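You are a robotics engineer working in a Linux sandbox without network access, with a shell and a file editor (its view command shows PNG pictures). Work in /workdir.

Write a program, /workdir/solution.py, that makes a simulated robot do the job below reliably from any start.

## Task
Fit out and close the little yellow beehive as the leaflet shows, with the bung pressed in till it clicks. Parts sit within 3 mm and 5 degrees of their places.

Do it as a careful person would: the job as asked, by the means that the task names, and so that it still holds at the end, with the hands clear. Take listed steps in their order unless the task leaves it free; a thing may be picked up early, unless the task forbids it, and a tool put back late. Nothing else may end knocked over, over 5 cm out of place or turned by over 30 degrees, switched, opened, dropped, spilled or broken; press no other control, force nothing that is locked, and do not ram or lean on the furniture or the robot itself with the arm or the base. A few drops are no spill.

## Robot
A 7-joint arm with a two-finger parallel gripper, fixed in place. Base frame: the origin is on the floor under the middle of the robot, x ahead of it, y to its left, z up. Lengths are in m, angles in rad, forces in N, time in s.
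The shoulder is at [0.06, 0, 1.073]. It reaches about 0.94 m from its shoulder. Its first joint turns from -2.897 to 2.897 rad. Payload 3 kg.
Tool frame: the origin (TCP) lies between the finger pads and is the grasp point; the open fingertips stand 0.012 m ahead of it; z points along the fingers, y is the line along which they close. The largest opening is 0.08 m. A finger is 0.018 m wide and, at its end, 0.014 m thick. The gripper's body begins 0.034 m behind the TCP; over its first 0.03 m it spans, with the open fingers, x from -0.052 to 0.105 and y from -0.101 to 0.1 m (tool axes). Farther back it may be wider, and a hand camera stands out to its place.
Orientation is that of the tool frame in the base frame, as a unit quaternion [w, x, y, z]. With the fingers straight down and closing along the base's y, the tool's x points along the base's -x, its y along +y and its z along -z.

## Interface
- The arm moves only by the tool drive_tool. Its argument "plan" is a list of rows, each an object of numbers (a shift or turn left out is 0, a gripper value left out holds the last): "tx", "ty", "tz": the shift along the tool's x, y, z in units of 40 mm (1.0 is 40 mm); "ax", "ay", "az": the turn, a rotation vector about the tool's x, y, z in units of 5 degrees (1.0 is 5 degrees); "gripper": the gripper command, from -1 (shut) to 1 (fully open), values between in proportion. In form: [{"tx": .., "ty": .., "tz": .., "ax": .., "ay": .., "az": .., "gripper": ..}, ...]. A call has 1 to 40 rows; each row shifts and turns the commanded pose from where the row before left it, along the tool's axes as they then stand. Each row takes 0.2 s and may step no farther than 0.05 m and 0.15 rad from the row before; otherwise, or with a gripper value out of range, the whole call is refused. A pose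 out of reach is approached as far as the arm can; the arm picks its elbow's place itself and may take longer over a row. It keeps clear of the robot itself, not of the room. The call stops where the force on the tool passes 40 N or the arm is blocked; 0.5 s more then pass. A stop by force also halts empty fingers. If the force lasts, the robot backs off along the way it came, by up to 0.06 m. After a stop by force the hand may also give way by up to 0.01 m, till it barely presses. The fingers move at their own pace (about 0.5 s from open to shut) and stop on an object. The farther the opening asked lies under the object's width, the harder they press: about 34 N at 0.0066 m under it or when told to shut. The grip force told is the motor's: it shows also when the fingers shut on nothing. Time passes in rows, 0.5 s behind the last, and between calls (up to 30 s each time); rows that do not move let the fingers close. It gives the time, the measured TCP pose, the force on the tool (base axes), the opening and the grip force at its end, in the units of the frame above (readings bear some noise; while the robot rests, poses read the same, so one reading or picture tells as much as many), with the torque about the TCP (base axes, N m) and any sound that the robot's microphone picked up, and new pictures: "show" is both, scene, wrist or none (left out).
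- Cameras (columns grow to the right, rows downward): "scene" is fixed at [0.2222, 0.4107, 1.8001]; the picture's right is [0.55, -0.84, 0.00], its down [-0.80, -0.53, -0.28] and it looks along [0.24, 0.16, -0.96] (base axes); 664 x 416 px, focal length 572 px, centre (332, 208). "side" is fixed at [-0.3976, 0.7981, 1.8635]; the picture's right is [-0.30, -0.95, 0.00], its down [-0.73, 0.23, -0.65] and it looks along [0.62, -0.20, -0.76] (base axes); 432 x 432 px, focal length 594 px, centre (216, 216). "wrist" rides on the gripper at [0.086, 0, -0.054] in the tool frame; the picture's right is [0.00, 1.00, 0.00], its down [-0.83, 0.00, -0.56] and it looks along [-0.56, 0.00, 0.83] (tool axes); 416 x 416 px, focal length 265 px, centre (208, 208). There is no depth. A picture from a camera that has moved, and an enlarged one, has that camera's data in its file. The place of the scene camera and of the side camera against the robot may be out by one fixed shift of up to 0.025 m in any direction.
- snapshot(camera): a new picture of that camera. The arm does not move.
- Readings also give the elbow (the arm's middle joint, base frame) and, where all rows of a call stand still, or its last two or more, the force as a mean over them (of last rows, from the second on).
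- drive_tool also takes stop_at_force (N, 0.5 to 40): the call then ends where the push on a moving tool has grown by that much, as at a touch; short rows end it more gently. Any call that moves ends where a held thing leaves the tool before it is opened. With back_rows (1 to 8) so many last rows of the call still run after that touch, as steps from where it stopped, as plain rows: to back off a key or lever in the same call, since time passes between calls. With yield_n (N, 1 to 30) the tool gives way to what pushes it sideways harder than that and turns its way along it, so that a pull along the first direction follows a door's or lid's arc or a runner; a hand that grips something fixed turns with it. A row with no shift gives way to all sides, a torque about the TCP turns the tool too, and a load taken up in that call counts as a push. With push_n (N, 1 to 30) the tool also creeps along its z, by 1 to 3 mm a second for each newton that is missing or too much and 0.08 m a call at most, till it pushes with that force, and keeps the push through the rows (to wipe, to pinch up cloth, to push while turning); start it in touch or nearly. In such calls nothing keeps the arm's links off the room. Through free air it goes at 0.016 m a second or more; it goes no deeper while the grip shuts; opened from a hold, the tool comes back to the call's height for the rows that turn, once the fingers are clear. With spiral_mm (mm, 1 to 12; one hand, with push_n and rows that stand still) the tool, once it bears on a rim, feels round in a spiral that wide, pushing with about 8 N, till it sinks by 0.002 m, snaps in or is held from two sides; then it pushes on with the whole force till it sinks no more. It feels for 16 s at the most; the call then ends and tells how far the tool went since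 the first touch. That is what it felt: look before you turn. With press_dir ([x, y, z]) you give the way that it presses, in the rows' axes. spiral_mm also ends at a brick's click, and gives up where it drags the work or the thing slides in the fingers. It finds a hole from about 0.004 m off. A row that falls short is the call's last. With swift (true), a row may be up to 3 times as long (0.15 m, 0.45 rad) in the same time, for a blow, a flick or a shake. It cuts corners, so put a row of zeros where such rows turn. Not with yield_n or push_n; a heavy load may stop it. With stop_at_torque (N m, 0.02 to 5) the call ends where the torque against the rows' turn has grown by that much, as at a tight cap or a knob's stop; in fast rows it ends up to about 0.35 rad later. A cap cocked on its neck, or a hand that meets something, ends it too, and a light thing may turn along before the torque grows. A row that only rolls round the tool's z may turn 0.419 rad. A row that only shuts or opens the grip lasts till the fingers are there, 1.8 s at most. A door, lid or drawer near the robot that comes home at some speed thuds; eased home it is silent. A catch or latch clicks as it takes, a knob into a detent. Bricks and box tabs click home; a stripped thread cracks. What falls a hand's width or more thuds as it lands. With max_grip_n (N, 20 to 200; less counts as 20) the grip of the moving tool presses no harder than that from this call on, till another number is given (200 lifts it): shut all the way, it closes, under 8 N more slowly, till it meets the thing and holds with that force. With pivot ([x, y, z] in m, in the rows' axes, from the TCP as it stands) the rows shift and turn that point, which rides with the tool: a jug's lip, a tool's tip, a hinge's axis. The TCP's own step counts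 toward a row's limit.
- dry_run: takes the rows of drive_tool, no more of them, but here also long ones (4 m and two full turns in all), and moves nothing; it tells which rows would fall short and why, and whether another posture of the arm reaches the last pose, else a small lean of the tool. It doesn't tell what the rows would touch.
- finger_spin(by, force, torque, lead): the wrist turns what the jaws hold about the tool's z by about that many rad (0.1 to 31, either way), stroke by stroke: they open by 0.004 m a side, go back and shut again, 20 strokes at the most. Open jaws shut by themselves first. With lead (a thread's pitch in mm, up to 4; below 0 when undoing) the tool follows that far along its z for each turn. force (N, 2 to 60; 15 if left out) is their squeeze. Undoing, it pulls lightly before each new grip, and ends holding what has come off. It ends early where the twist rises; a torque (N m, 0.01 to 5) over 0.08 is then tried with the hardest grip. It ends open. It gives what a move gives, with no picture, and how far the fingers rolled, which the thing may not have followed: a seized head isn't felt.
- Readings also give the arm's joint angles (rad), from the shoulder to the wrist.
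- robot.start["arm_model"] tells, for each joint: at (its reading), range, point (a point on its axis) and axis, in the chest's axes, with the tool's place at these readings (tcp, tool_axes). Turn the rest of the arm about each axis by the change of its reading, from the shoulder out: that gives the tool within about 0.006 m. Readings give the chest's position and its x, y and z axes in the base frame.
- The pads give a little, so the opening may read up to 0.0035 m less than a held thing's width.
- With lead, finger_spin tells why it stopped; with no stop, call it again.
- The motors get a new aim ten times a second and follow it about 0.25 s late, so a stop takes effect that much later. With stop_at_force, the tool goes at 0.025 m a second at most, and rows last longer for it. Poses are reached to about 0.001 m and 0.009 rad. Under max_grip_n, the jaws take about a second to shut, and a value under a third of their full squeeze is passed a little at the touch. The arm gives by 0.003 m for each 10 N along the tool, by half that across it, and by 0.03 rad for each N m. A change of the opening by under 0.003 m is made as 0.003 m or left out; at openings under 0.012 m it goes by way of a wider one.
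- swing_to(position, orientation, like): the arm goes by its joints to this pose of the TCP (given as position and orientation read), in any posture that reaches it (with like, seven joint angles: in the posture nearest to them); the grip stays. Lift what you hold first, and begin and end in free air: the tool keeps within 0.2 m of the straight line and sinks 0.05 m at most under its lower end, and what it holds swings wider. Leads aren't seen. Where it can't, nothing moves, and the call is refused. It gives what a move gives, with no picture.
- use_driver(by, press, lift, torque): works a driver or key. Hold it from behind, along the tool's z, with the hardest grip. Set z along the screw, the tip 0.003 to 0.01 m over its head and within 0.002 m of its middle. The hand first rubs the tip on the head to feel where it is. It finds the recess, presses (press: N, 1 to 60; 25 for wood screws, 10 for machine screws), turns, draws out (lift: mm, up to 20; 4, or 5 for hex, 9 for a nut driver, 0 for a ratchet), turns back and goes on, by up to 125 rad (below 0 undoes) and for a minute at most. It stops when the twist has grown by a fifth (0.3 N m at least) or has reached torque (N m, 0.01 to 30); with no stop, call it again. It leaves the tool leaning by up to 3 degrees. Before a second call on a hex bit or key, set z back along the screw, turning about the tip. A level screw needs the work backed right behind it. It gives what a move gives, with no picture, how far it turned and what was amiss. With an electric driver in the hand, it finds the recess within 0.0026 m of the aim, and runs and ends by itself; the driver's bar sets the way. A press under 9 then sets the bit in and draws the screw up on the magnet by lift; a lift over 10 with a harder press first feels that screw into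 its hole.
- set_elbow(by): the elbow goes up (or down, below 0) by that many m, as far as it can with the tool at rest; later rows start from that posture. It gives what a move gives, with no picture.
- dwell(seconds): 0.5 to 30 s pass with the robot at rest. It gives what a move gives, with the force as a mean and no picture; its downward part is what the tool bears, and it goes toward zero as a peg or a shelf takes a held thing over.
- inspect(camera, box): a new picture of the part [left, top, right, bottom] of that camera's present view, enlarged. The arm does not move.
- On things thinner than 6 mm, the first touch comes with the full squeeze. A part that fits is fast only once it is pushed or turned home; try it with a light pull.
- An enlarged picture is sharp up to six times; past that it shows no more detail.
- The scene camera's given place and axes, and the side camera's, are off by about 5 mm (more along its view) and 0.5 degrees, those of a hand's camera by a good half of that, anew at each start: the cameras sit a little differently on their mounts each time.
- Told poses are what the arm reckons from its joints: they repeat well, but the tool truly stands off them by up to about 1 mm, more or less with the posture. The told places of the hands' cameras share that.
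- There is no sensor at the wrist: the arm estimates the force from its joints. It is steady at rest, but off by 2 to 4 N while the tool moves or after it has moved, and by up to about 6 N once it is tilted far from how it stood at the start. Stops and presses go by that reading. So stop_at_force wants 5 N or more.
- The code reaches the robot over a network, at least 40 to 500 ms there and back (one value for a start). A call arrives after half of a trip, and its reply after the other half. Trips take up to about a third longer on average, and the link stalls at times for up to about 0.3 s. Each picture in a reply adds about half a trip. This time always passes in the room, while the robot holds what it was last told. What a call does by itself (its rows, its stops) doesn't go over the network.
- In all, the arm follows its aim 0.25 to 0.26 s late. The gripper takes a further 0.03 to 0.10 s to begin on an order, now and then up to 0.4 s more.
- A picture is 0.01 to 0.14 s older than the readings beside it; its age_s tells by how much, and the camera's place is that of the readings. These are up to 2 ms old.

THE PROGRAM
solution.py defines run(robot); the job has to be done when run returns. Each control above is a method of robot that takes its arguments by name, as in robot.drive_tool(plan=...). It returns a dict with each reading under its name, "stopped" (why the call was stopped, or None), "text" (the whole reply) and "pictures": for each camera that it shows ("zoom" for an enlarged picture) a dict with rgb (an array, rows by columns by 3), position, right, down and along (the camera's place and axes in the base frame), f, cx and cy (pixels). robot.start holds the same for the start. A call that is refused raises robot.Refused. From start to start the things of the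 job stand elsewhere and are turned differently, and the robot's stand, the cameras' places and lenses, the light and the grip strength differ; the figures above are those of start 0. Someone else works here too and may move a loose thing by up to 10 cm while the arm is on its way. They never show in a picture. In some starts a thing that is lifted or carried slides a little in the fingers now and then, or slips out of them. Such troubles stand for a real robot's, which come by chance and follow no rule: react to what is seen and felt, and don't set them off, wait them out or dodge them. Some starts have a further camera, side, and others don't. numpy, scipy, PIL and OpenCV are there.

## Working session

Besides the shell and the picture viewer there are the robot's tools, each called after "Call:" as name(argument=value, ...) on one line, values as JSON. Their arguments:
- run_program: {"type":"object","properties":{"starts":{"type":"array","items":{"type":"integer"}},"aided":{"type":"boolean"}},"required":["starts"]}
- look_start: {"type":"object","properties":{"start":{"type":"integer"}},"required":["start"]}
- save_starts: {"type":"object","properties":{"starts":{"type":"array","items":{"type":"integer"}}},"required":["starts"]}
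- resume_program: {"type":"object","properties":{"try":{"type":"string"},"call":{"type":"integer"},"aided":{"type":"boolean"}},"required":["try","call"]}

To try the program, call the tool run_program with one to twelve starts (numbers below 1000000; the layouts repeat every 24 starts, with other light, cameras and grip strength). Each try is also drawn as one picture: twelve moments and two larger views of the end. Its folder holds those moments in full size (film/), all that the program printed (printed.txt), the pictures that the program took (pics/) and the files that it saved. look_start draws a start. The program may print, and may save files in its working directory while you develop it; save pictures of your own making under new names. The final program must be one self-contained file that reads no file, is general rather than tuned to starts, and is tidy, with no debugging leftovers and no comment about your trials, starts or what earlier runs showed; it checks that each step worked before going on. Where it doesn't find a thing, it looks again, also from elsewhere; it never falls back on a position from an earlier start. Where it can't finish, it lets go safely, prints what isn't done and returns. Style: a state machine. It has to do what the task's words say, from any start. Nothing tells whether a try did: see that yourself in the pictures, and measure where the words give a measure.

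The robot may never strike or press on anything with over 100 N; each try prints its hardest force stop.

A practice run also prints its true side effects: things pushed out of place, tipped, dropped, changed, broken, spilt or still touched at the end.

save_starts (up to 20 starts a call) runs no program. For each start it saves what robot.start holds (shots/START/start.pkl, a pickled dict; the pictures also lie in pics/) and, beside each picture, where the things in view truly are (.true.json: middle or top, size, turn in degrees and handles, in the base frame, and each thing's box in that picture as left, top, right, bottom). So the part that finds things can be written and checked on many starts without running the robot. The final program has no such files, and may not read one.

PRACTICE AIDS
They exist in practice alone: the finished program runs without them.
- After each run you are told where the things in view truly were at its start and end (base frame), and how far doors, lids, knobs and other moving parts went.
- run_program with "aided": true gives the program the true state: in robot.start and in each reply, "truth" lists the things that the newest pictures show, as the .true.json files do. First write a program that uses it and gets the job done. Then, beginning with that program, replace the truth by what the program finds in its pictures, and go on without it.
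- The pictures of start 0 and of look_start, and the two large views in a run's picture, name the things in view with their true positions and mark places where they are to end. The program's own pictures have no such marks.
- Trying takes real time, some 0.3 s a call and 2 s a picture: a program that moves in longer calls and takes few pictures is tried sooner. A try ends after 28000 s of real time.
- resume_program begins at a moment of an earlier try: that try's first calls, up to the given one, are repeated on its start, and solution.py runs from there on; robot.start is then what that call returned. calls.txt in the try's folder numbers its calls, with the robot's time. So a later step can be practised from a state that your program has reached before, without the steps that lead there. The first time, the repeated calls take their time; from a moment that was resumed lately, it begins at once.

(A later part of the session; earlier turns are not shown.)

```bash
cd /workdir; cat src/20_shapes*
```

```text
# ----------------------------------------------------------------------------
# The kit. Each shape has its origin under its middle, z up; measures are in mm.
# ----------------------------------------------------------------------------

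class Shape:
    """A body made of boxes, with points along its edges and the coloured face it is found by.

    rings: round edges as (radius, height). face: a level face as (colour, height, outline),
    the outline being a radius or a list of (x0, x1, y0, y1). hull: its boxes for collisions.
    blind: boxes that hide edges and have none. symmetry: how often it looks alike in a full turn.
    """

    def __init__(self, spans, face=None, rings=(), hull=None, blind=(), step=3.0, least=1, symmetry=2):
        self.boxes = boxes_mm(*spans, *blind)
        self.hull = self.boxes if hull is None else boxes_mm(*hull)
        self.face, self.symmetry = face, symmetry
        self.low, self.high = self.hull[:, 0].min(0), self.hull[:, 1].max(0)
        self.middle = (self.low + self.high) / 2
        self.radius = np.linalg.norm(self.high - self.low) / 2
        edges = list(self._box_edges(boxes_mm(*spans), step * MM, least))
        for radius, height in rings:
            angle = np.arange(0, 2 * np.pi, step / 2 / radius)
            c, s, zero = np.cos(angle), np.sin(angle), np.zeros_like(angle)
            level = np.c_[zero, zero, zero + (1 if height == max(h for _, h in rings) else -1)]
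            edges.append((np.c_[radius * c, radius * s, zero + height] * MM, np.c_[-s, c, zero],
                          np.stack([level, np.c_[c, s, zero]], axis=1)))
        self.points, self.tangents, self.faces = (np.concatenate(part) for part in zip(*edges))

    def corners(self, T, margin=0.0):
        return apply(T, list(itertools.product(*zip(self.low - margin, self.high + margin))))

    def alike(self, T):
        """The poses in which it looks as it does at T."""
        return [T @ turn(z=2 * np.pi * k / self.symmetry) for k in range(self.symmetry)]

    def skin(self):
        """Points spread over its hull, each with its outward normal scaled by the area that it stands for."""
        points, areas, axes = [], [], np.eye(3)
        for box, along, side in itertools.product(self.hull, range(3), (0, 1)):
            size = box[1] - box[0]
            counts = np.where(axes[along], 1, np.ceil(size * 5 / self.radius)).astype(int)
            shares = (np.indices(counts).reshape(3, -1).T + 0.5) / counts
            shares[:, along] = side
            points.append(box[0] + shares * size)
            areas.append(np.tile((2 * side - 1) * axes[along] * size.prod() / size[along] / len(shares), (len(shares), 1)))
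        points, areas = np.vstack(points), np.vstack(areas)
        outside = distance(points + MM * np.sign(areas), np.eye(4), self.hull) > 0
        return points[outside], areas[outside]

    def _box_edges(self, boxes, step, least):
        """Points along the outer edges of the boxes, with their directions and the normals of their two faces."""
        axes = np.eye(3)
        for box, along, i, j in itertools.product(boxes, range(3), (0, 1), (0, 1)):
            u, v = (along + 1) % 3, (along + 2) % 3
            count = max(least, int((box[1, along] - box[0, along]) / step))
            share = np.outer((np.arange(count) + 0.5) / count, axes[along]) + i * axes[u] + j * axes[v]
            points = box[0] + share * (box[1] - box[0])
            filled = 0
            for du, dv in itertools.product((-5e-5, 5e-5), repeat=2):
                probe = (points + du * axes[u] + dv * axes[v])[:, None]
                filled += ((probe > self.boxes[:, 0]) & (probe < self.boxes[:, 1])).all(2).any(1)
            keep = filled == 1
            faces = [(2 * i - 1) * axes[u], (2 * j - 1) * axes[v]]
            yield points[keep], np.tile(axes[along], (keep.sum(), 1)), np.tile(faces, (keep.sum(), 1, 1))


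def nearest_turn(poses, T):
    return min(poses, key=lambda P: angle_between(P, T))


def strayed(shape, A, B):
    """How far the shape's corners move from one pose to the other."""
    return np.linalg.norm(shape.corners(A) - shape.corners(B), axis=1).max()


NOTCH_X = (22, -12, -46, -80)       # frame notches along the hive
SLOT_X = 46                         # excluder slot
CRADLE = (-30, -73)                 # the entrance block's place on the landing board
RACK_X = (-70.5, -23.5, 23.5, 70.5)  # frame notches along the frame holder


def notched_walls(half_length, floor, notches, half_width):
    """The two long walls of the hive or the frame holder, with notches for the frames' lugs."""
    cuts = sorted(x + side * half_width for x in notches for side in (-1, 1))
    ends = [-half_length] + cuts + [half_length]
    spans = []
    for s in (-1, 1):
        spans.append((-half_length, half_length, s * 56, s * 60, floor, 100))
        for k, (a, b) in enumerate(zip(ends, ends[1:])):
            spans.append((a, b, s * 48.2, s * 56, floor, 91 if k % 2 else 100))
    return spans


def hive_shape():
    walls = notched_walls(109, 10, NOTCH_X, 8.8)
    spans = [span for span in walls if not (span[0] > 0 and span[1] == 109)]
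    x = CRADLE[0]
    for s in (-1, 1):
        spans += [(NOTCH_X[0] + 8.8, SLOT_X - 3.2, s * 48.2, s * 56, 10, 100),
                  (SLOT_X - 3.2, SLOT_X + 3.2, s * 52, s * 56, 10, 100),
                  (SLOT_X + 3.2, 109, s * 48.2, s * 56, 10, 100),
                  (s * 97.3, s * 109, -48.2, 48.2, 10, 100),
                  (x + s * 26.2, x + s * 32.4, -89.6, -60, 10, 16)]
    spans += [(-109, 109, -60, 60, 0, 10), (x - 45, x + 45, -96, -60, 0, 10),
              (x - 26.2, x + 26.2, -89.6, -86, 10, 13)]
    rim = [(-109, 109, 48, 60), (-109, 109, -60, -48), (-109, -97, -60, 60), (97, 109, -60, 60)]
    return Shape(spans, ("yellow", 100, rim),
                 hull=[(*wall, 0, 100) for wall in rim] + [(x - 45, x + 45, -96, -60, 0, 16), (-97, 97, -48, 48, 0, 10)],
                 symmetry=1)


def rack_shape(filled):
    """The frame holder with the top bars of the frames that hang at these places."""
    walls = [(-90, 90, 48, 60), (-90, 90, -60, -48)]
    bars = [(x - 8, x + 8, -55, 55) for x in filled]
    spans = notched_walls(90, 8, [x for x in RACK_X if x not in filled], 8.8) + [(-90, 90, -60, 60, 0, 8)]
    return Shape(spans + [(*bar, 91, 99) for bar in bars], ("pale", 100, walls + bars),
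                 hull=[(*wall, 0, 100) for wall in walls] + [(-90, 90, -48, 48, 0, 8)],
                 blind=[(x - 6, x + 6, -44, 44, 15, 92) for x in filled])


HIVE = hive_shape()
EMPTY_STAND = Shape([(-24, 24, -60, 60, 0, 22)], ("pale", 22, [(-24, 24, -60, 60)]))
FULL_STAND = Shape([(-24, 24, -60, 60, 0, 22)], ("white", 93, [(-2, 2, -51, 51)]), hull=[(-24, 24, -60, 60, 0, 22)],
                   blind=[(-6, 6, -52, 52, 22, 93)])
EXCLUDER = Shape([(-2.25, 2.25, -50.8, 50.8, 0, 88)], ("white", 88, [(-2, 2, -51, 51)]), step=5.0, least=14)
FEEDER = Shape([(-18.4, 18.4, -43.1, 43.1, 0, 3), (-17, 17, -5.95, 5.95, 3, 88),
                *[(s * 18.4, s * 20.3, -43.6, 43.6, 0, 66.3) for s in (-1, 1)],
                *[(-18.9, 18.9, s * 43.1, s * 45, 0, 66.3) for s in (-1, 1)]],
               ("blue", 55, [(-21, 21, -45, 45)]), hull=[(-21, 21, -45.5, 45.5, 0, 67), (-18, 18, -6, 6, 67, 88)])
FRAME = Shape([(-8.1, 8.1, -54.9, 54.9, 76, 83.9), (-5.9, 5.9, -43.8, 43.8, 0, 76)], ("pale", 84, [(-8, 8, -55, 55)]), least=14)
BLOCK = Shape([(-24.6, -7.2, -11.6, 11.6, 0, 22), (7.2, 24.6, -11.6, 11.6, 0, 22), (-7.2, 7.2, -11.6, 11.6, 9, 22)],
              ("red", 18, [(-25, 25, -12, 12)]), hull=[(-25, 25, -12, 12, 0, 22)], step=1.5)
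BOARD = Shape([(-109, 109, -60, 60, 0, 6), (-55.8, -42.4, -56, 56, 6, 20), (42.4, 55.8, -56, 56, 6, 20)],
              ("pale", 6, [(-109, 109, -60, 60)]), rings=[(13.5, 6.05)])
BUNG = Shape([], ("tan", 17, 18.5), rings=[(18.6, 17), (18.8, 6.3), (13.2, 0)], symmetry=24,
             hull=[(-18.5, 18.5, -9, 9, 0, 17.5), (-9, 9, -18.5, 18.5, 0, 17.5)],
             blind=[(-17, 17, -7, 7, 6.4, 16.9), (-7, 7, -17, 17, 6.4, 16.9), (-13, 13, -13, 13, 6.4, 16.9),
                    (-9, 9, -9, 9, 0.1, 6.4)])
ROOF = Shape([(-119.5, 119.5, -70.5, 70.5, 0, 36.5), (-49.2, 49.2, -9.8, 9.8, 36.5, 57)],
             ("white", 36, [(-120, 120, -71, 71)]), hull=[(-120.5, 120.5, -71.5, 71.5, 0, 37), (-50, 50, -10, 10, 37, 57)])
TABLE = Shape([(-3000, 3000, -3000, 3000, -100, 0)], step=1000)
LEAFLET = Shape([(-210, 210, 0, 1, 0, 297)], step=6.0, symmetry=1)
LEAFLET_LEAN = turn(x=-27 * DEG)
```

```bash
cd /workdir; cat src/30_vision*
```

```text
# ----------------------------------------------------------------------------
# Seeing: colour finds a thing roughly, its edges give the exact pose
# ----------------------------------------------------------------------------

# For each colour, the mix of red, green and blue in which it stands out from the table.
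COLOURS = {"yellow": (0, 1, -1), "pale": (0, 0.6, 0), "tan": (0, 1, 0), "white": (0, 0, 0.5),
           "blue": (-1, 0, 0.8), "red": (1, -1.4, 0)}

# How freely a fit may shift and turn a thing (standard deviations).
MM_DEG = np.array([MM] * 3 + [DEG] * 3)
ON_TABLE = MM_DEG * [5, 5, 0.5, 0.1, 0.1, 5]
ANYWHERE = MM_DEG * [30, 30, 30, 1, 1, 5]
IN_FINGERS = MM_DEG * [0.4, 0.3, 0.8, 0.7, 0.4, 0.3]

GAMMA = 2.2     # a blurred edge keeps its place only in linear light


def sample(image, pixels):
    pixels = (pixels - 0.5).astype(np.float32)
    return cv2.remap(image, pixels[..., 0], pixels[..., 1], cv2.INTER_LINEAR, borderMode=cv2.BORDER_REPLICATE)


class View:
    """One picture with its camera. `cover` lists (pose, boxes) of what is known to block the view."""

    def __init__(self, picture, mount=np.eye(4), cover=()):
        axes = np.array([picture["right"], picture["down"], picture["along"]], float).T
        self.told = pose(Rotation.from_matrix(axes).as_matrix(), picture["position"])
        self.camera = self.told @ mount
        self.f = picture["f"]
        self.centre = np.array([picture["cx"], picture["cy"]])
        self.light = cv2.GaussianBlur(np.asarray(picture["rgb"], np.float32) ** GAMMA, (0, 0), 0.8)
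        self.image = self.light ** (1 / GAMMA)
        self.size = np.array(self.image.shape[1::-1])
        self.cover = list(cover)
        gx, gy = (cv2.Sobel(self.image, cv2.CV_32F, *order) / 8 for order in ((1, 0), (0, 1)))
        xx, yy, xy = (gx * gx).sum(2), (gy * gy).sum(2), (gx * gy).sum(2)
        slope = np.sqrt(xx + yy)
        self.grain = 1.0 + 1.5 * np.percentile(slope, 40)
        crest = slope > 0.75 * cv2.dilate(slope, np.ones((3, 3)))
        strength = crest * slope ** 2 / (slope ** 2 + (2 * self.grain) ** 2)
        self.edges = np.dstack([xx - yy, 2 * xy]) * (strength / (slope ** 2 + 1e-6))[..., None]

    @property
    def eye(self):
        return self.camera[:3, 3]

    def project(self, points):
        local = apply(inverse(self.camera), points)
        return self.centre + self.f * local[..., :2] / np.maximum(local[..., 2:], 1e-3)

    def shows(self, points, others=()):
        """Which points lie in the picture with nothing known before them."""
        pixels = self.project(points)
        seen = ((pixels > 4) & (pixels < self.size - 4)).all(1)
        for T, boxes in [*self.cover, *others]:
            if seen.any():
                back = inverse(T)
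                seen[seen] = ~hidden(apply(back, points[seen]), apply(back, self.eye), boxes)
        return seen


class Outline:
    """The edges of a shape at a pose as one view should show them."""

    def __init__(self, shape, T, view, others=()):
        points = apply(T, shape.points)
        pixels = view.project(points)
        directions = shape.tangents @ T[:3, :3].T
        along = (view.project(points + MM * directions) - pixels) / MM
        scale = view.f / np.linalg.norm(points - view.eye, axis=1)
        length = np.linalg.norm(along, axis=1)
        keep = view.shows(points, [(T, shape.boxes), *others]) & (length > 0.1 * scale)
        self.solid = T, shape.boxes
        on_top = (shape.faces @ T[2, :3]).max(1) > 0.55
        self.view, self.on_top, self.directions = view, on_top[keep], directions[keep]
        self.points, self.pixels, self.scale = points[keep], pixels[keep], scale[keep]
        self.tangents = along[keep] / length[keep, None]
        self.normals = self.tangents[:, ::-1] * [-1, 1]
        self.share_seen = keep[on_top].mean()

    def telling(self):
        """How much the top edges would move in the picture if the shape stood higher (0 to 1)."""
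        moved = ((self.view.project(self.points + [0, 0, MM]) - self.pixels) * self.normals).sum(1) / (MM * self.scale)
        return self.share_seen * np.abs(moved[self.on_top]).mean() if self.on_top.any() else 0.0

    def measure(self, reach):
        """How far (pixels) the picture's edge lies from each point, within `reach` (m), and its weight."""
        width = np.clip(reach * self.scale, 2.0, 30.0)[:, None]
        steps = np.arange(-np.ceil(width.max()) - 1.5, np.ceil(width.max()) + 1.6, 0.5)
        line = self.pixels[:, None] + steps[None, :, None] * self.normals[:, None]
        profile = sum(sample(self.view.light, line + k * self.tangents[:, None]) for k in (-2, 0, 2)) / 3
        slope, contrast = (np.linalg.norm(p[:, 4:] - p[:, :-4], axis=2) / 2 for p in (profile, profile ** (1 / GAMMA)))
        before, here, after = slope[:, :-2], slope[:, 1:-1], slope[:, 2:]
        contrast, steps = contrast[:, 1:-1], steps[3:-3]
        peaks = (here > before) & (here >= after) & (np.abs(steps) <= width) & (contrast > self.view.grain)
        merit = peaks * np.sqrt(contrast) * np.exp(-(steps / width) ** 2)
        best = np.arange(len(merit)), merit.argmax(1)
        curve = np.minimum(before[best] - 2 * here[best] + after[best], -1e-6)
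        miss = steps[best[1]] + np.clip(0.25 * (before[best] - after[best]) / curve, -0.25, 0.25)
        return miss, peaks[best] * np.minimum(contrast[best] / (4 * self.view.grain), 1)

    def equations(self, reach, axes):
        """Weighted linear equations for a small motion of the points in the frame `axes`."""
        miss, weight = self.measure(reach)
        doubt = np.maximum(0.25 * reach * self.scale, 0.5)
        weight = np.sqrt(weight / (1 + (miss / doubt) ** 2) ** 2) / doubt * 0.25
        local = apply(inverse(self.view.camera), self.points)
        inward = -(self.normals * local[:, :2]).sum(1) / local[:, 2]
        pull = np.c_[self.normals, inward] * (self.view.f / local[:, 2:]) @ self.view.camera[:3, :3].T
        pull = pull @ axes[:3, :3]
        return np.c_[pull, np.cross(apply(inverse(axes), self.points), pull)] * weight[:, None], miss * weight

    def hits(self, within):
        """How clearly (0 to 1) the picture shows an edge this close to each point."""
        miss, weight = self.measure(1.3 * within)
        return (np.abs(miss) < np.maximum(within * self.scale, 0.9)) * np.minimum(2 * weight, 1)

    def outermost(self):
        """Which points stand against the background."""
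        back, rays = inverse(self.solid[0]), self.points - self.view.eye
        aside = np.cross(self.directions, rays)
        aside *= 0.7 * MM / np.linalg.norm(aside, axis=1, keepdims=True)
        left, right = (hidden(apply(back, self.view.eye + 3 * (rays + s * aside)), apply(back, self.view.eye), self.solid[1])
                       for s in (-1, 1))
        return ~(left & right)


def middle_axes(shape, T):
    return upright(apply(T, shape.middle), yaw_of(T))


def fit(shape, T, views, spread, reach=2 * MM, axes=None, others=()):
    """Pull the shape's edges onto the pictures'; `spread` says how freely it moves in `axes`."""
    axes = middle_axes(shape, T) if axes is None else axes
    start, change = T, np.zeros(6)
    for width in np.maximum(reach * np.array([1, 1, 0.7, 0.5, 0.35, 0.25, 0.25]), 0.5 * MM):
        normal, pull = np.diag(1 / spread ** 2), -change / spread ** 2
        for view in views:
            outline = Outline(shape, T, view, others)
            if len(outline.points):
                rows, miss = outline.equations(width, axes)
                normal, pull = normal + rows.T @ rows, pull + rows.T @ miss
        change = change + np.linalg.solve(normal, pull)
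        T = nudged(start, axes, change)
    return T


def support(shape, T, views, others=()):
    """The share of the shape's top edges that the views show where they should be."""
    outlines = [Outline(shape, T, view, others) for view in views]
    shown = sum(o.share_seen * o.hits(0.6 * MM)[o.on_top].mean() for o in outlines if o.on_top.sum() >= 12)
    return float(shown / max(sum(o.share_seen for o in outlines), 0.15))


def support_aloft(shape, T, views, others=(), within=0.4 * MM):
    """The same for a part in the air, of which all edges count, and most those against the background."""
    outlines = [o for o in (Outline(shape, T, view, others) for view in views) if len(o.points)]
    trust = [np.where(o.outermost(), 1, 0.4) for o in outlines]
    return float(sum(t @ o.hits(within) for t, o in zip(trust, outlines)) / max(sum(t.sum() for t in trust), 20))


def scan(shape, T, view, spans, axes=None, others=(), keep=3):
    """The best few poses on a grid round T; `spans` gives (half range, step) for each of six motions, or None."""
    axes = middle_axes(shape, T) if axes is None else axes
    outline = Outline(shape, T, view, others)
    if len(outline.points) < 12:
        return []
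    pick = np.unique(np.linspace(0, len(outline.points) - 1, 160).astype(int))
    ranges = [np.arange(-round(s[0] / s[1]), round(s[0] / s[1]) + 1) * s[1] if s else np.zeros(1) for s in spans]
    coarse = max(s[1] for s in spans[:3] if s) * np.median(outline.scale)
    edges = cv2.GaussianBlur(view.edges, (0, 0), max(0.45 * coarse, 0.7))
    shifts = np.array(list(itertools.product(*ranges[:3])))
    turns = np.array(list(itertools.product(*ranges[3:])))
    ends = [apply(inverse(axes), outline.points[pick] + k * outline.directions[pick]) for k in (0, MM)]
    scores = []
    for angles in turns:
        points, ahead = (apply(axes @ turn(*angles), end) for end in ends)
        along = view.project(ahead) - view.project(points)
        double = 2 * np.arctan2(along[:, 1], along[:, 0])
        pixels = view.project(points[None] + (shifts @ axes[:3, :3].T)[:, None])
        found = sample(edges, pixels) * ((pixels > 0) & (pixels < view.size)).all(2, keepdims=True)
        agree = -(found[..., 0] * np.cos(double) + found[..., 1] * np.sin(double))
        scores.append(np.maximum(agree, 0) @ np.where(outline.on_top[pick], 1.0, 0.5))
    scores = np.array(scores).reshape([len(r) for r in ranges[3:] + ranges[:3]])
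    peaks = np.argwhere(scores == ndimage.maximum_filter(scores, 3, mode="nearest"))
    peaks = peaks[np.argsort(-scores[tuple(peaks.T)])[:keep]]
    return [nudged(T, axes, np.array([r[i] for r, i in zip(ranges, np.roll(peak, 3))])) for peak in peaks]


def track(shape, T, views, spans, spread=ON_TABLE, axes=None, others=()):
    """The best pose near T, and its support: by a scan, then by a finer one round the best of that."""
    view = max(views, key=lambda v: Outline(shape, T, v, others).share_seen * np.sqrt(v.f))
    best = T, 0.0
    for keep in (3, 2):
        reach = max(s[1] for s in spans[:3] if s)
        for guess in scan(shape, best[0], view, spans, axes, others, keep):
            P = fit(shape, guess, views, spread, reach, axes, others)
            best = max(best, (P, support(shape, P, views, others)), key=lambda r: r[1])
        if not 0.3 < best[1] < 0.9:
            break
        spans = [s and (1.5 * s[1], s[1] / 2) for s in spans]
    return best


def track_held(shape, T, views, tool, others):
    """The pose of a part in the fingers near T, and its support. It has most likely stayed, or slid straight down."""
    axes, best, merit = plumb(tool), (T, 0.0), -1.0
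    for ranges in (None, (0, 0, 10, 0, 0, 0), (9, 0, 9, 0, 12, 0)):
        for guess in [P for view in views for P in scan(shape, T, view, spans_for(shape, ranges, MM), axes, others)
                      ] if ranges else [T]:
            P = fit(shape, guess, views, IN_FINGERS, 1.2 * MM, axes, others)
            backing = support_aloft(shape, P, views, others)
            doubt = 0.05 * np.linalg.norm(offset(P @ inverse(T) @ axes, axes) / MM_DEG / [1.5, 1.5, 5, 3, 1.5, 3])
            if backing - doubt > merit:
                best, merit = (P, backing), backing - doubt
        if merit > 0.85:
            break
    return best


def spans_for(shape, ranges, step=2 * MM):
    """Search spans from six half ranges in mm and degrees; turns are stepped to suit the shape's size."""
    steps = [step] * 3 + [1.3 * step / shape.radius] * 3
    spans = [(half, size) if half else None for half, size in zip(MM_DEG * ranges, steps)]
    return spans if shape.symmetry <= 2 else spans[:5] + [None]


def face_masks(outline, yaw, cell, half):
    """Weights for the means over a face and over a band round it."""
    grid = np.arange(-half, half + 1) * cell / MM
    x = grid[:, None] * np.cos(yaw) + grid[None] * np.sin(yaw)
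    y = grid[None] * np.cos(yaw) - grid[:, None] * np.sin(yaw)
    if np.isscalar(outline):
        depth = np.hypot(x, y) - outline
    else:
        depth = np.min([np.max([x0 - x, x - x1, y0 - y, y - y1], axis=0) for x0, x1, y0, y1 in outline], axis=0)
    inside = np.clip(0.5 - depth * MM / cell, 0, 1)
    band = (depth > 2) & (depth < 11)
    return np.float32(inside / inside.sum()), np.float32(band / band.sum())


def spot(shape, view, floor, middle, radius, others=(), keep=4):
    """Likely upright poses of the shape on the level `floor` within `radius` of `middle`, with scores."""
    colour, height, outline = shape.face
    cell = (3.5 if shape.radius > 0.08 else 2.5) * MM
    half = int(np.ceil((shape.radius + 12 * MM) / cell))
    count = fft.next_fast_len(2 * (int(radius / cell) + half), real=True)
    line = (np.arange(count) - count // 2) * cell
    x, y = np.meshgrid(middle[0] + line, middle[1] + line, indexing="ij")
    points = np.dstack([x, y, np.full_like(x, floor + height * MM)])
    coarse = points[1::3, 1::3]
    seen = view.shows(coarse.reshape(-1, 3), others).reshape(coarse.shape[:2])
    seen = cv2.resize(np.float32(seen), (count, count), interpolation=cv2.INTER_NEAREST) > 0
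    if not seen.any():
        return []
    tone = sample(np.maximum(view.image @ np.float32(COLOURS[colour]), 0), view.project(points))
    tone = (tone - np.median(tone[seen])) * seen
    plain, squared = fft.rfft2(tone), fft.rfft2(tone ** 2)
    yaws = [0.0] if np.isscalar(outline) else np.arange(0, np.pi, min(10 * DEG, 8 * MM / shape.radius))
    best, best_yaw = np.full(x.shape, -np.inf), np.zeros(x.shape)
    for yaw in yaws:
        inside, band = (fft.rfft2(mask, x.shape).conj() for mask in face_masks(outline, yaw, cell, half))
        a, b, power = (fft.irfft2(s, x.shape) for s in (plain * inside, plain * band, squared * (inside + band) / 2))
        score = (a - b) / 2 / np.sqrt(np.maximum(power - (a + b) ** 2 / 4, 0) + 8 ** 2)
        best_yaw[score > best] = yaw
        best = np.maximum(best, score)
    best, best_yaw = (np.roll(image, (half, half), (0, 1)) for image in (best, best_yaw))
    best[np.hypot(x - middle[0], y - middle[1]) > radius] = 0
    peaks = np.argwhere((best == ndimage.maximum_filter(best, 11)) & (best > 0.25))
    peaks = peaks[np.argsort(-best[tuple(peaks.T)])[:keep]]
    return [(upright((x[i, j], y[i, j], floor), best_yaw[i, j]), float(best[i, j])) for i, j in peaks]


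def spot_leaflet(views, hive):
    """The pose behind the hive where a leaning sheet's outline best parts white from its ground, or None."""
    half_width, _, height = LEAFLET.high
    rim = np.array([(x * half_width, 0, 0, 0, 0, -1) for x in np.linspace(-1, 1, 15)]
                   + [(s * half_width, 0, z * height, s, 0, 0) for s in (-1, 1) for z in np.linspace(0.05, 0.95, 12)])
    places = apply(hive, list(itertools.product(np.arange(-0.2, 0.2, 0.005), np.arange(0.07, 0.35, 0.005), [0])))
    best, best_pose = 12.0, None
    for yaw in np.arange(-16, 17, 2) * DEG:
        R, score = turn(z=yaw_of(hive) + yaw) @ LEAFLET_LEAN, 0
        for view in views:
            tone = view.image @ np.float32([-0.6, 0, 1])
            inner, outer = (view.project(places[:, None] + apply(R, rim[:, :3] + s * 6 * MM * rim[:, 3:]))
                            for s in (-1, 1))
            shown = ((inner > 0) & (inner < view.size) & (outer > 0) & (outer < view.size)).all(2)
            score = score + (shown * np.clip((sample(tone, inner) - sample(tone, outer)) / 25, -1, 1)).sum(1)
        if score.max() > best:
            best, best_pose = score.max(), shift(*places[score.argmax()]) @ R
    return best_pose


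def spot_hive(view, floors, middle, radius):
    """The hive's pose and its support, on a table of unknown height."""
    guesses = [guess for floor in floors for guess in spot(HIVE, view, floor, middle, radius, keep=1)]
    if not guesses:
        return None, 0.0
    T = max(guesses, key=lambda guess: guess[1])[0]
    spans = spans_for(HIVE, (15, 15, 15, 0, 0, 5), 3 * MM)
    return max((track(HIVE, T @ turn(z=flip), [view], spans, ANYWHERE) for flip in (0, np.pi)), key=lambda r: r[1])


def calibrate(sightings):
    """The hive's pose and the hand camera's true seat from (view, hive pose) pairs taken from several sides."""
    rim = shift(z=HIVE.high[2])
    first = upright(apply(sightings[0][1], rim[:3, 3]), yaw_of(sightings[0][1]))
    spread = np.r_[MM_DEG * [20, 20, 20, 0.05, 0.05, 5], MM_DEG * [2.5, 2.5, 2.5, 0.3, 0.3, 0.3]]
    noise = MM_DEG * [0.3, 0.3, 0.4, 0.1, 0.1, 0.05]

    def unpack(x):
        return nudged(first, first, (x * spread)[:6]), nudged(np.eye(4), np.eye(4), (x * spread)[6:])

    def misses(x):
        top, mount = unpack(x)
        return np.concatenate([x] + [offset(view.told @ mount @ inverse(view.camera) @ T @ rim, top) / noise
                                     for view, T in sightings])

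    top, mount = unpack(least_squares(misses, np.zeros(12), loss="soft_l1", f_scale=2).x)
    return top @ inverse(rim), mount
```

```bash
cd /workdir; cat src/35_lost* src/40_arm*
```

```text
# ----------------------------------------------------------------------------
# A lost part: it lies where the pictures have changed, in any posture
# ----------------------------------------------------------------------------

TUMBLED = MM_DEG * [10, 10, 10, 15, 15, 15]


class Traces:
    """Two views from one place as evidence, pixel by pixel, for (up to 1) or against (below 0) the lost part."""

    def __init__(self, before, after, solids, former):
        self.view = after
        pixels = np.indices(after.size[::-1])[::-1].transpose(1, 2, 0) + 0.5
        rays = np.dstack([(pixels - after.centre) / after.f, np.ones(pixels.shape[:2])]) @ after.camera[:3, :3].T
        rays /= np.linalg.norm(rays, axis=2, keepdims=True)
        self.depth = np.float32(np.minimum(cast(after.eye, rays, [*solids, *after.cover]), 3))
        old, new = sample(before.image, before.project(after.eye + rays * self.depth[..., None])), after.image
        near = np.ones((3, 3), np.uint8)
        change = np.linalg.norm(new - np.clip(new, cv2.erode(old, near), cv2.dilate(old, near)), axis=2)
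        changed = 1 - np.exp(-(change / (5 + 2 * np.percentile(change, 70))) ** 2)
        dimming = (new * old).sum(2) / ((old * old).sum(2) + 1)
        shadow = (dimming < 1) * np.exp(-(np.linalg.norm(new - dimming[..., None] * old, axis=2) / 9) ** 2)
        was_there = cast(after.eye, rays, [former]) < self.depth
        evidence = np.where(was_there, 0.6 - 0.5 * changed, changed * (1.4 - 0.9 * shadow) - 0.4)
        evidence[[0, -1]] = evidence[:, [0, -1]] = 0
        self.evidence = cv2.GaussianBlur(np.float32(evidence), (0, 0), 1.2)

    def at(self, points):
        """The evidence at each point; 0 where something known hides it."""
        pixels = self.view.project(points)
        seen = sample(self.depth, pixels) > np.linalg.norm(points - self.view.eye, axis=-1) - 6 * MM
        return seen * sample(self.evidence, pixels)


class Hunt:
    """The search for the poses in which a shape covers the traces and rests on what is known."""

    CELL, SPAN = 2 * MM, 0.32

    def __init__(self, shape, traces, solids, middle):
        self.shape, self.traces = shape, traces
        self.random = np.random.default_rng(0)
        points, areas = shape.skin()
        self.points = np.vstack([points, shape.hull.reshape(-1, 3)]) - shape.middle
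        self.areas = np.vstack([areas, 0 * shape.hull.reshape(-1, 3)]) * 4 / np.linalg.norm(areas, axis=1).sum()
        self.corner = middle[:2] - self.SPAN
        line = np.arange(self.CELL / 2, 2 * self.SPAN, self.CELL)
        sky = np.dstack([*np.meshgrid(self.corner[0] + line, self.corner[1] + line), np.full((len(line),) * 2, 3.0)])
        ground = np.float32(3 - cast(sky, np.array([0, 0, -1.0]), solids))
        self.low, self.high = (morph(ground, np.ones((3, 3))) for morph in (cv2.erode, cv2.dilate))
        self.places = np.vstack([sky[::4, ::4].reshape(-1, 3) * [1, 1, 0] + [0, 0, ground.min() + z]
                                 for z in np.arange(0.005, 0.16, 0.01)])

    def merit(self, rotations, middles):
        points = self.points @ rotations.transpose(0, 2, 1) + middles[:, None]
        areas = self.areas @ rotations.transpose(0, 2, 1)
        covered = 0
        for traces in self.traces:
            rays = traces.view.eye - points
            facing = np.maximum((areas * rays).sum(2), 0) / np.linalg.norm(rays, axis=2)
            covered = covered + (facing * traces.at(points)).sum(1) / len(self.traces)
        cells = (points[..., :2] - self.corner) / self.CELL
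        sunk = np.clip((sample(self.low, cells) - points[..., 2] - 2 * MM) / (8 * MM), 0, 1).mean(1)
        afloat = np.maximum((points[..., 2] - sample(self.high, cells)).min(1) - 5 * MM, 0)
        return covered - 2 * sunk - afloat / 0.05

    def rate(self, T):
        return self.merit(T[None, :3, :3], apply(T, self.shape.middle)[None])[0]

    def evolve(self, rotations, middles, reach):
        """The best pose after some rounds of keeping the best ones and shaking them less and less."""
        for shrink in 0.7 ** np.arange(8):
            best = np.repeat(np.argsort(-self.merit(rotations, middles))[:len(middles) // 12], 12)
            shakes = self.random.normal(size=(len(best), 6)) * reach * shrink
            shakes[::12] = 0
            middles = middles[best] + shakes[:, :3] * 0.15 * self.shape.radius
            rotations = Rotation.from_rotvec(shakes[:, 3:] * 15 * DEG).as_matrix() @ rotations[best]
        return pose(rotations[0], middles[0]) @ shift(*-self.shape.middle)

    def guesses(self, count=3600):
        """Likely poses, the best first."""
        places = self.places.reshape(16, -1, 3)
        chance = np.prod([np.maximum(traces.at(places), -0.01) + 0.011 for traces in self.traces], axis=0).ravel()
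        quarter_turns, found = Rotation.create_group("O").as_matrix(), []
        for square in (False, False, True):
            rotations = Rotation.from_quat(self.random.normal(size=(count, 4)) * ([0, 0, 1, 1] if square else 1)).as_matrix()
            rotations = rotations @ quarter_turns[self.random.integers(24, size=count)]
            found.append(self.evolve(rotations, self.places[self.random.choice(len(chance), count, p=chance / chance.sum())], 1))
        best = max(found, key=self.rate)
        middles = np.tile(apply(best, self.shape.middle), (120, 1))
        found += [self.evolve(np.tile(best[:3, :3] @ R, (120, 1, 1)), middles, 0.6) for R in quarter_turns]
        distinct = []
        for T in sorted(found, key=self.rate, reverse=True):
            if all(strayed(self.shape, nearest_turn(self.shape.alike(T), P), P) > 0.25 * self.shape.radius for P in distinct):
                distinct.append(T)
        return distinct[:6]

    def settle(self, guesses, views, others):
        """The pose near one of the guesses that close views bear out best, with its support."""
        def tried(T, reach):
            for width in (reach, 2 * MM):
                T = fit(self.shape, T, views, TUMBLED, width, others=others)
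            backing = support_aloft(self.shape, T, views, others, 0.7 * MM)
            return backing + 0.3 * min(self.rate(T) - rated, 0), backing, T

        rated = max(map(self.rate, guesses))
        results = [tried(T, reach) for T in guesses for reach in (3 * MM, 7 * MM)]
        for size in (4, 3, 2):
            results.sort(key=lambda result: -result[0])
            for _, _, T in results[:4] * 3:
                shake = self.random.normal(size=6) * size * np.repeat([MM, 1.5 * MM / self.shape.radius], 3)
                results.append(tried(nudged(T, middle_axes(self.shape, T), shake), 1.5 * size * MM))
        _, backing, T = max(results, key=lambda result: result[0])
        return T, backing


# ----------------------------------------------------------------------------
# The arm: what it can reach, how it moves and how it takes pictures
# ----------------------------------------------------------------------------

HAND = boxes_mm((-30, 30, -102, 102, -130, -34), (-52, -30, -21, 21, -85, -40), (30, 80, -7, 7, -112, -66),
                (75, 112, -14, 14, -85, -45), (-60, 60, -60, 60, -290, -130))
FINGER_TIP, FINGER_HALF_WIDTH, WIDE_OPEN = 12 * MM, 9 * MM, 80 * MM
ROW_KEYS = ("tx", "ty", "tz", "ax", "ay", "az")
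ROW_UNITS = np.array([40 * MM] * 3 + [5 * DEG] * 3)
TOUCH = 6.5     # N: a push that counts as contact


def fingers(opening):
    half = opening / 2 / MM
    return boxes_mm(*[span for s in (-1, 1) for span in ((-9, 9, s * half, s * (half + 14), -10, 12),
                                                         (-11, 11, s * half, s * (half + 27), -34, -10))])


def hand_pose(position, heading, tilt):
    """Fingers down, the camera on the side `heading`, the fingertips swung that way by `tilt`."""
    return upright(position, heading) @ turn(x=np.pi) @ turn(y=tilt)


def backed(tool, by):
    """The tool's pose drawn upward between the planes of its finger pads."""
    return shift(*-by * plumb(tool)[:3, 2]) @ tool


def divided(A, B, length, angle):
    """Even steps from A to B, of at most that length and angle."""
    way = offset(B, A)
    count = int(max(np.linalg.norm(way[:3]) / length, np.linalg.norm(way[3:]) / angle)) + 1
    return [between(A, B, k / count) for k in range(1, count + 1)]


def eased(count):
    """Shares of a way for so many rows, slow at both ends."""
    return 0.5 - 0.5 * np.cos(np.pi * np.arange(1, count + 1) / count)


class Reach:
    """The arm's geometry with the elbow held high."""

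    def __init__(self, start):
        model = start["arm_model"]
        points = np.array(model["point"])
        self.shoulder = start["chest position"] + points[1] @ start["chest axes"]
        self.upper_arm, self.forearm = (np.linalg.norm(points[a] - points[b]) for a, b in ((3, 1), (4, 3)))
        self.wrist_back = (model["tcp"] - points[5]) @ model["axis"][6]
        self.wrist_side = np.linalg.norm(np.cross(model["tcp"] - points[5], model["axis"][6]))
        self.spin_range = model["range"][6]

    def posture(self, T):
        """Wrist, elbow and the last joint's angle for a pose of the tool."""
        flange, elbow = apply(T, (0, 0, -self.wrist_back)), self.shoulder
        for _ in range(3):
            inward = unit((elbow - flange) @ T[:3, :2])
            wrist = flange + self.wrist_side * T[:3, :2] @ inward
            span = np.linalg.norm(wrist - self.shoulder)
            along = (wrist - self.shoulder) / span
            out = (span ** 2 + self.upper_arm ** 2 - self.forearm ** 2) / (2 * span)
            up = np.sqrt(max(self.upper_arm ** 2 - out ** 2, 0)) * unit([0, 0, 1] - along[2] * along)
            elbow = self.shoulder + out * along + up
        middle = np.mean(self.spin_range)
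        return wrist, elbow, middle + wrap(-np.arctan2(inward[1], inward[0]) - middle)

    def spare(self, T):
        """How much farther the arm could stretch (m) and its last joint turn (rad) at this pose."""
        wrist, _, spin = self.posture(T)
        stretch = self.upper_arm + self.forearm - 6 * MM - np.linalg.norm(wrist - self.shoulder)
        return stretch, min(spin - self.spin_range[0], self.spin_range[1] - spin)

    def bearing(self, point):
        return np.arctan2(*(point - self.shoulder)[1::-1])

    def drawn_in(self, T, margin=5 * MM):
        """The pose, shifted level toward the robot as far as it has to be for the arm to get there."""
        inward = unit((self.shoulder - T[:3, 3]) * [1, 1, 0])
        for _ in range(3):
            T = shift(*inward * max(margin - self.spare(T)[0], 0)) @ T
        return T

    def crossing(self, A, B, step=0.025):
        """Poses from A to B, turning the way round that the last joint allows."""
        normal = np.cross(A[:3, 2], B[:3, 2])
        swing = normal * np.arctan2(np.linalg.norm(normal), A[:3, 2] @ B[:3, 2]) / max(np.linalg.norm(normal), 1e-9)
        untwisted = pose(turn(*swing)[:3, :3] @ A[:3, :3], B[:3, 3])
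        short, ways = yaw_of(inverse(untwisted) @ B), []
        for twist in (short, short - 2 * np.pi * np.sign(short)):
            count = np.linalg.norm((B - A)[:3, 3]) / step + (abs(twist) + np.linalg.norm(swing)) / 0.09
            ways.append([self.drawn_in(between(A, untwisted, share) @ turn(z=share * twist), 0)
                         for share in eased(int(count) + 2)])
        return max(ways, key=lambda way: min(0.02, *(self.spare(T)[1] for T in way)))


class Slipped(Exception):
    """The held part has left the fingers."""


class Blocked(Exception):
    """A move through what should be free air has met something."""


class Arm:
    """The robot with its last readings. `aim` is the commanded pose, `tool` the measured one."""

    def __init__(self, robot):
        self.robot = robot
        self.reach = Reach(robot.start)
        self.load = None        # the width of what the fingers hold
        self.heard = ""
        self.note(robot.start)
        self.aim = self.tool
        self.lens = View(robot.start["pictures"]["wrist"])
        self.lens_place = inverse(self.tool) @ self.lens.told
        self.mount = np.eye(4)  # how the hand camera truly sits against its told place

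    def note(self, reply):
        w, x, y, z = reply["orientation"]
        self.tool = pose(Rotation.from_quat([x, y, z, w]).as_matrix(), reply["position"])
        self.width, self.elbow = reply["width"], np.array(reply["elbow"])
        self.force = np.array(reply["force"])
        self.heard += str(reply.get("heard", ""))
        if self.load and (self.width < 0.5 * self.load or "left the tool" in str(reply.get("stopped"))):
            self.load = None
            self.aim = self.tool
            raise Slipped

    def drive(self, poses, **options):
        """Run through the poses, one row each; False if the move was cut short."""
        poses = [T for A, B in zip([self.aim] + poses, poses) for T in divided(A, B, 0.048, 0.145)]
        for first in range(0, len(poses), 40):
            chunk = poses[first:first + 40]
            rows = [dict(zip(ROW_KEYS, map(float, offset(B, A) / ROW_UNITS)))
                    for A, B in zip([self.aim] + chunk, chunk)]
            reply = self.robot.drive_tool(plan=rows, **options)
            self.note(reply)
            if reply["stopped"]:
                nearest = min(chunk, key=lambda T: np.linalg.norm(offset(T, self.tool) / ROW_UNITS))
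                self.aim = pose(nearest[:3, :3], self.tool[:3, 3])
                return False
            self.aim = chunk[-1]
        return True

    def fly(self, poses):
        if not self.drive(poses):
            raise Blocked

    def move(self, target, step=0.02):
        way = offset(target, self.aim)
        count = int(np.linalg.norm(way[:3]) / step + np.linalg.norm(way[3:]) / 0.08) + 1
        if np.abs(way).max() > 1e-4:
            self.fly([between(self.aim, target, share) for share in eased(count)])

    def rise(self, by, step=0.02):
        if by > 0:
            self.move(self.reach.drawn_in(raised(self.aim, by), 0), step)

    def cross(self, target):
        self.fly(self.reach.crossing(self.aim, target))
        self.lift_elbow()

    def lift_elbow(self):
        if self.elbow[2] < self.reach.posture(self.tool)[1][2] - 0.025:
            self.note(self.robot.set_elbow(by=0.3))

    def feel(self, target, step=2 * MM, force=TOUCH):
        """Go in short rows until something is touched; False if something was."""
        return self.drive(divided(self.aim, target, step, 0.03), stop_at_force=force)

    def settle(self, target):
        """Come down onto the target in small steps, each taking out half of the arm's lag; False at a touch."""
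        heights = np.array([6, 4.5, 3, 1.5, 0, 0, 0, 0, 0]) * MM
        if not self.feel(backed(target, heights[0]), 3 * MM):
            return False
        for height, lower in zip(heights, heights[1:]):
            miss = (backed(target, height) - self.tool)[:3, 3]
            if height == 0 and np.linalg.norm(miss * [1, 1, 0.5]) < 0.35 * MM:
                break
            if not self.feel(backed(shift(*0.5 * miss) @ self.aim, lower - height), 4 * MM):
                return False
        return True

    def open(self, opening):
        self.load = None
        self.note(self.robot.drive_tool(plan=[{"gripper": float(2 * opening / WIDE_OPEN - 1)}]))

    def shut(self):
        self.note(self.robot.drive_tool(plan=[{"gripper": -1.0}, {}]))

    def scene(self):
        return View(self.robot.snapshot(camera="scene")["pictures"]["scene"])

    def camera_at(self, tool):
        return tool @ self.lens_place @ self.mount

    def look(self, points=None):
        """A view through the hand camera, enlarged to these points if any are given."""
        cover = [(self.tool, fingers(self.width + 2 * MM) + [[-1.5 * MM], [1.5 * MM]] * np.array([1, 0, 1]))]
        if points is not None:
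            self.lens.camera = self.camera_at(self.tool)
            pixels = np.clip(self.lens.project(points), 0, self.lens.size)
            side = np.clip(np.ptp(pixels, axis=0).max(), self.lens.size[0] / 5, self.lens.size[0])
            corner = np.clip((pixels.min(0) + pixels.max(0) - side) / 2, 0, self.lens.size - side)
            if side < 0.95 * self.lens.size[0]:
                reply = self.robot.inspect(camera="wrist", box=[float(v) for v in (*corner, *corner + side)])
                return View(reply["pictures"]["zoom"], self.mount, cover)
        return View(self.robot.snapshot(camera="wrist")["pictures"]["wrist"], self.mount, cover)

    def view_pose(self, point, heading, tilt, distance):
        """The tool's pose that has the point at this distance, in the picture's middle above the fingers."""
        T = hand_pose((0, 0, 0), heading, tilt)
        ahead = apply(self.camera_at(T), distance * unit(np.array([0, -0.2, 1])))
        return self.reach.drawn_in(shift(*point - ahead) @ T)
```

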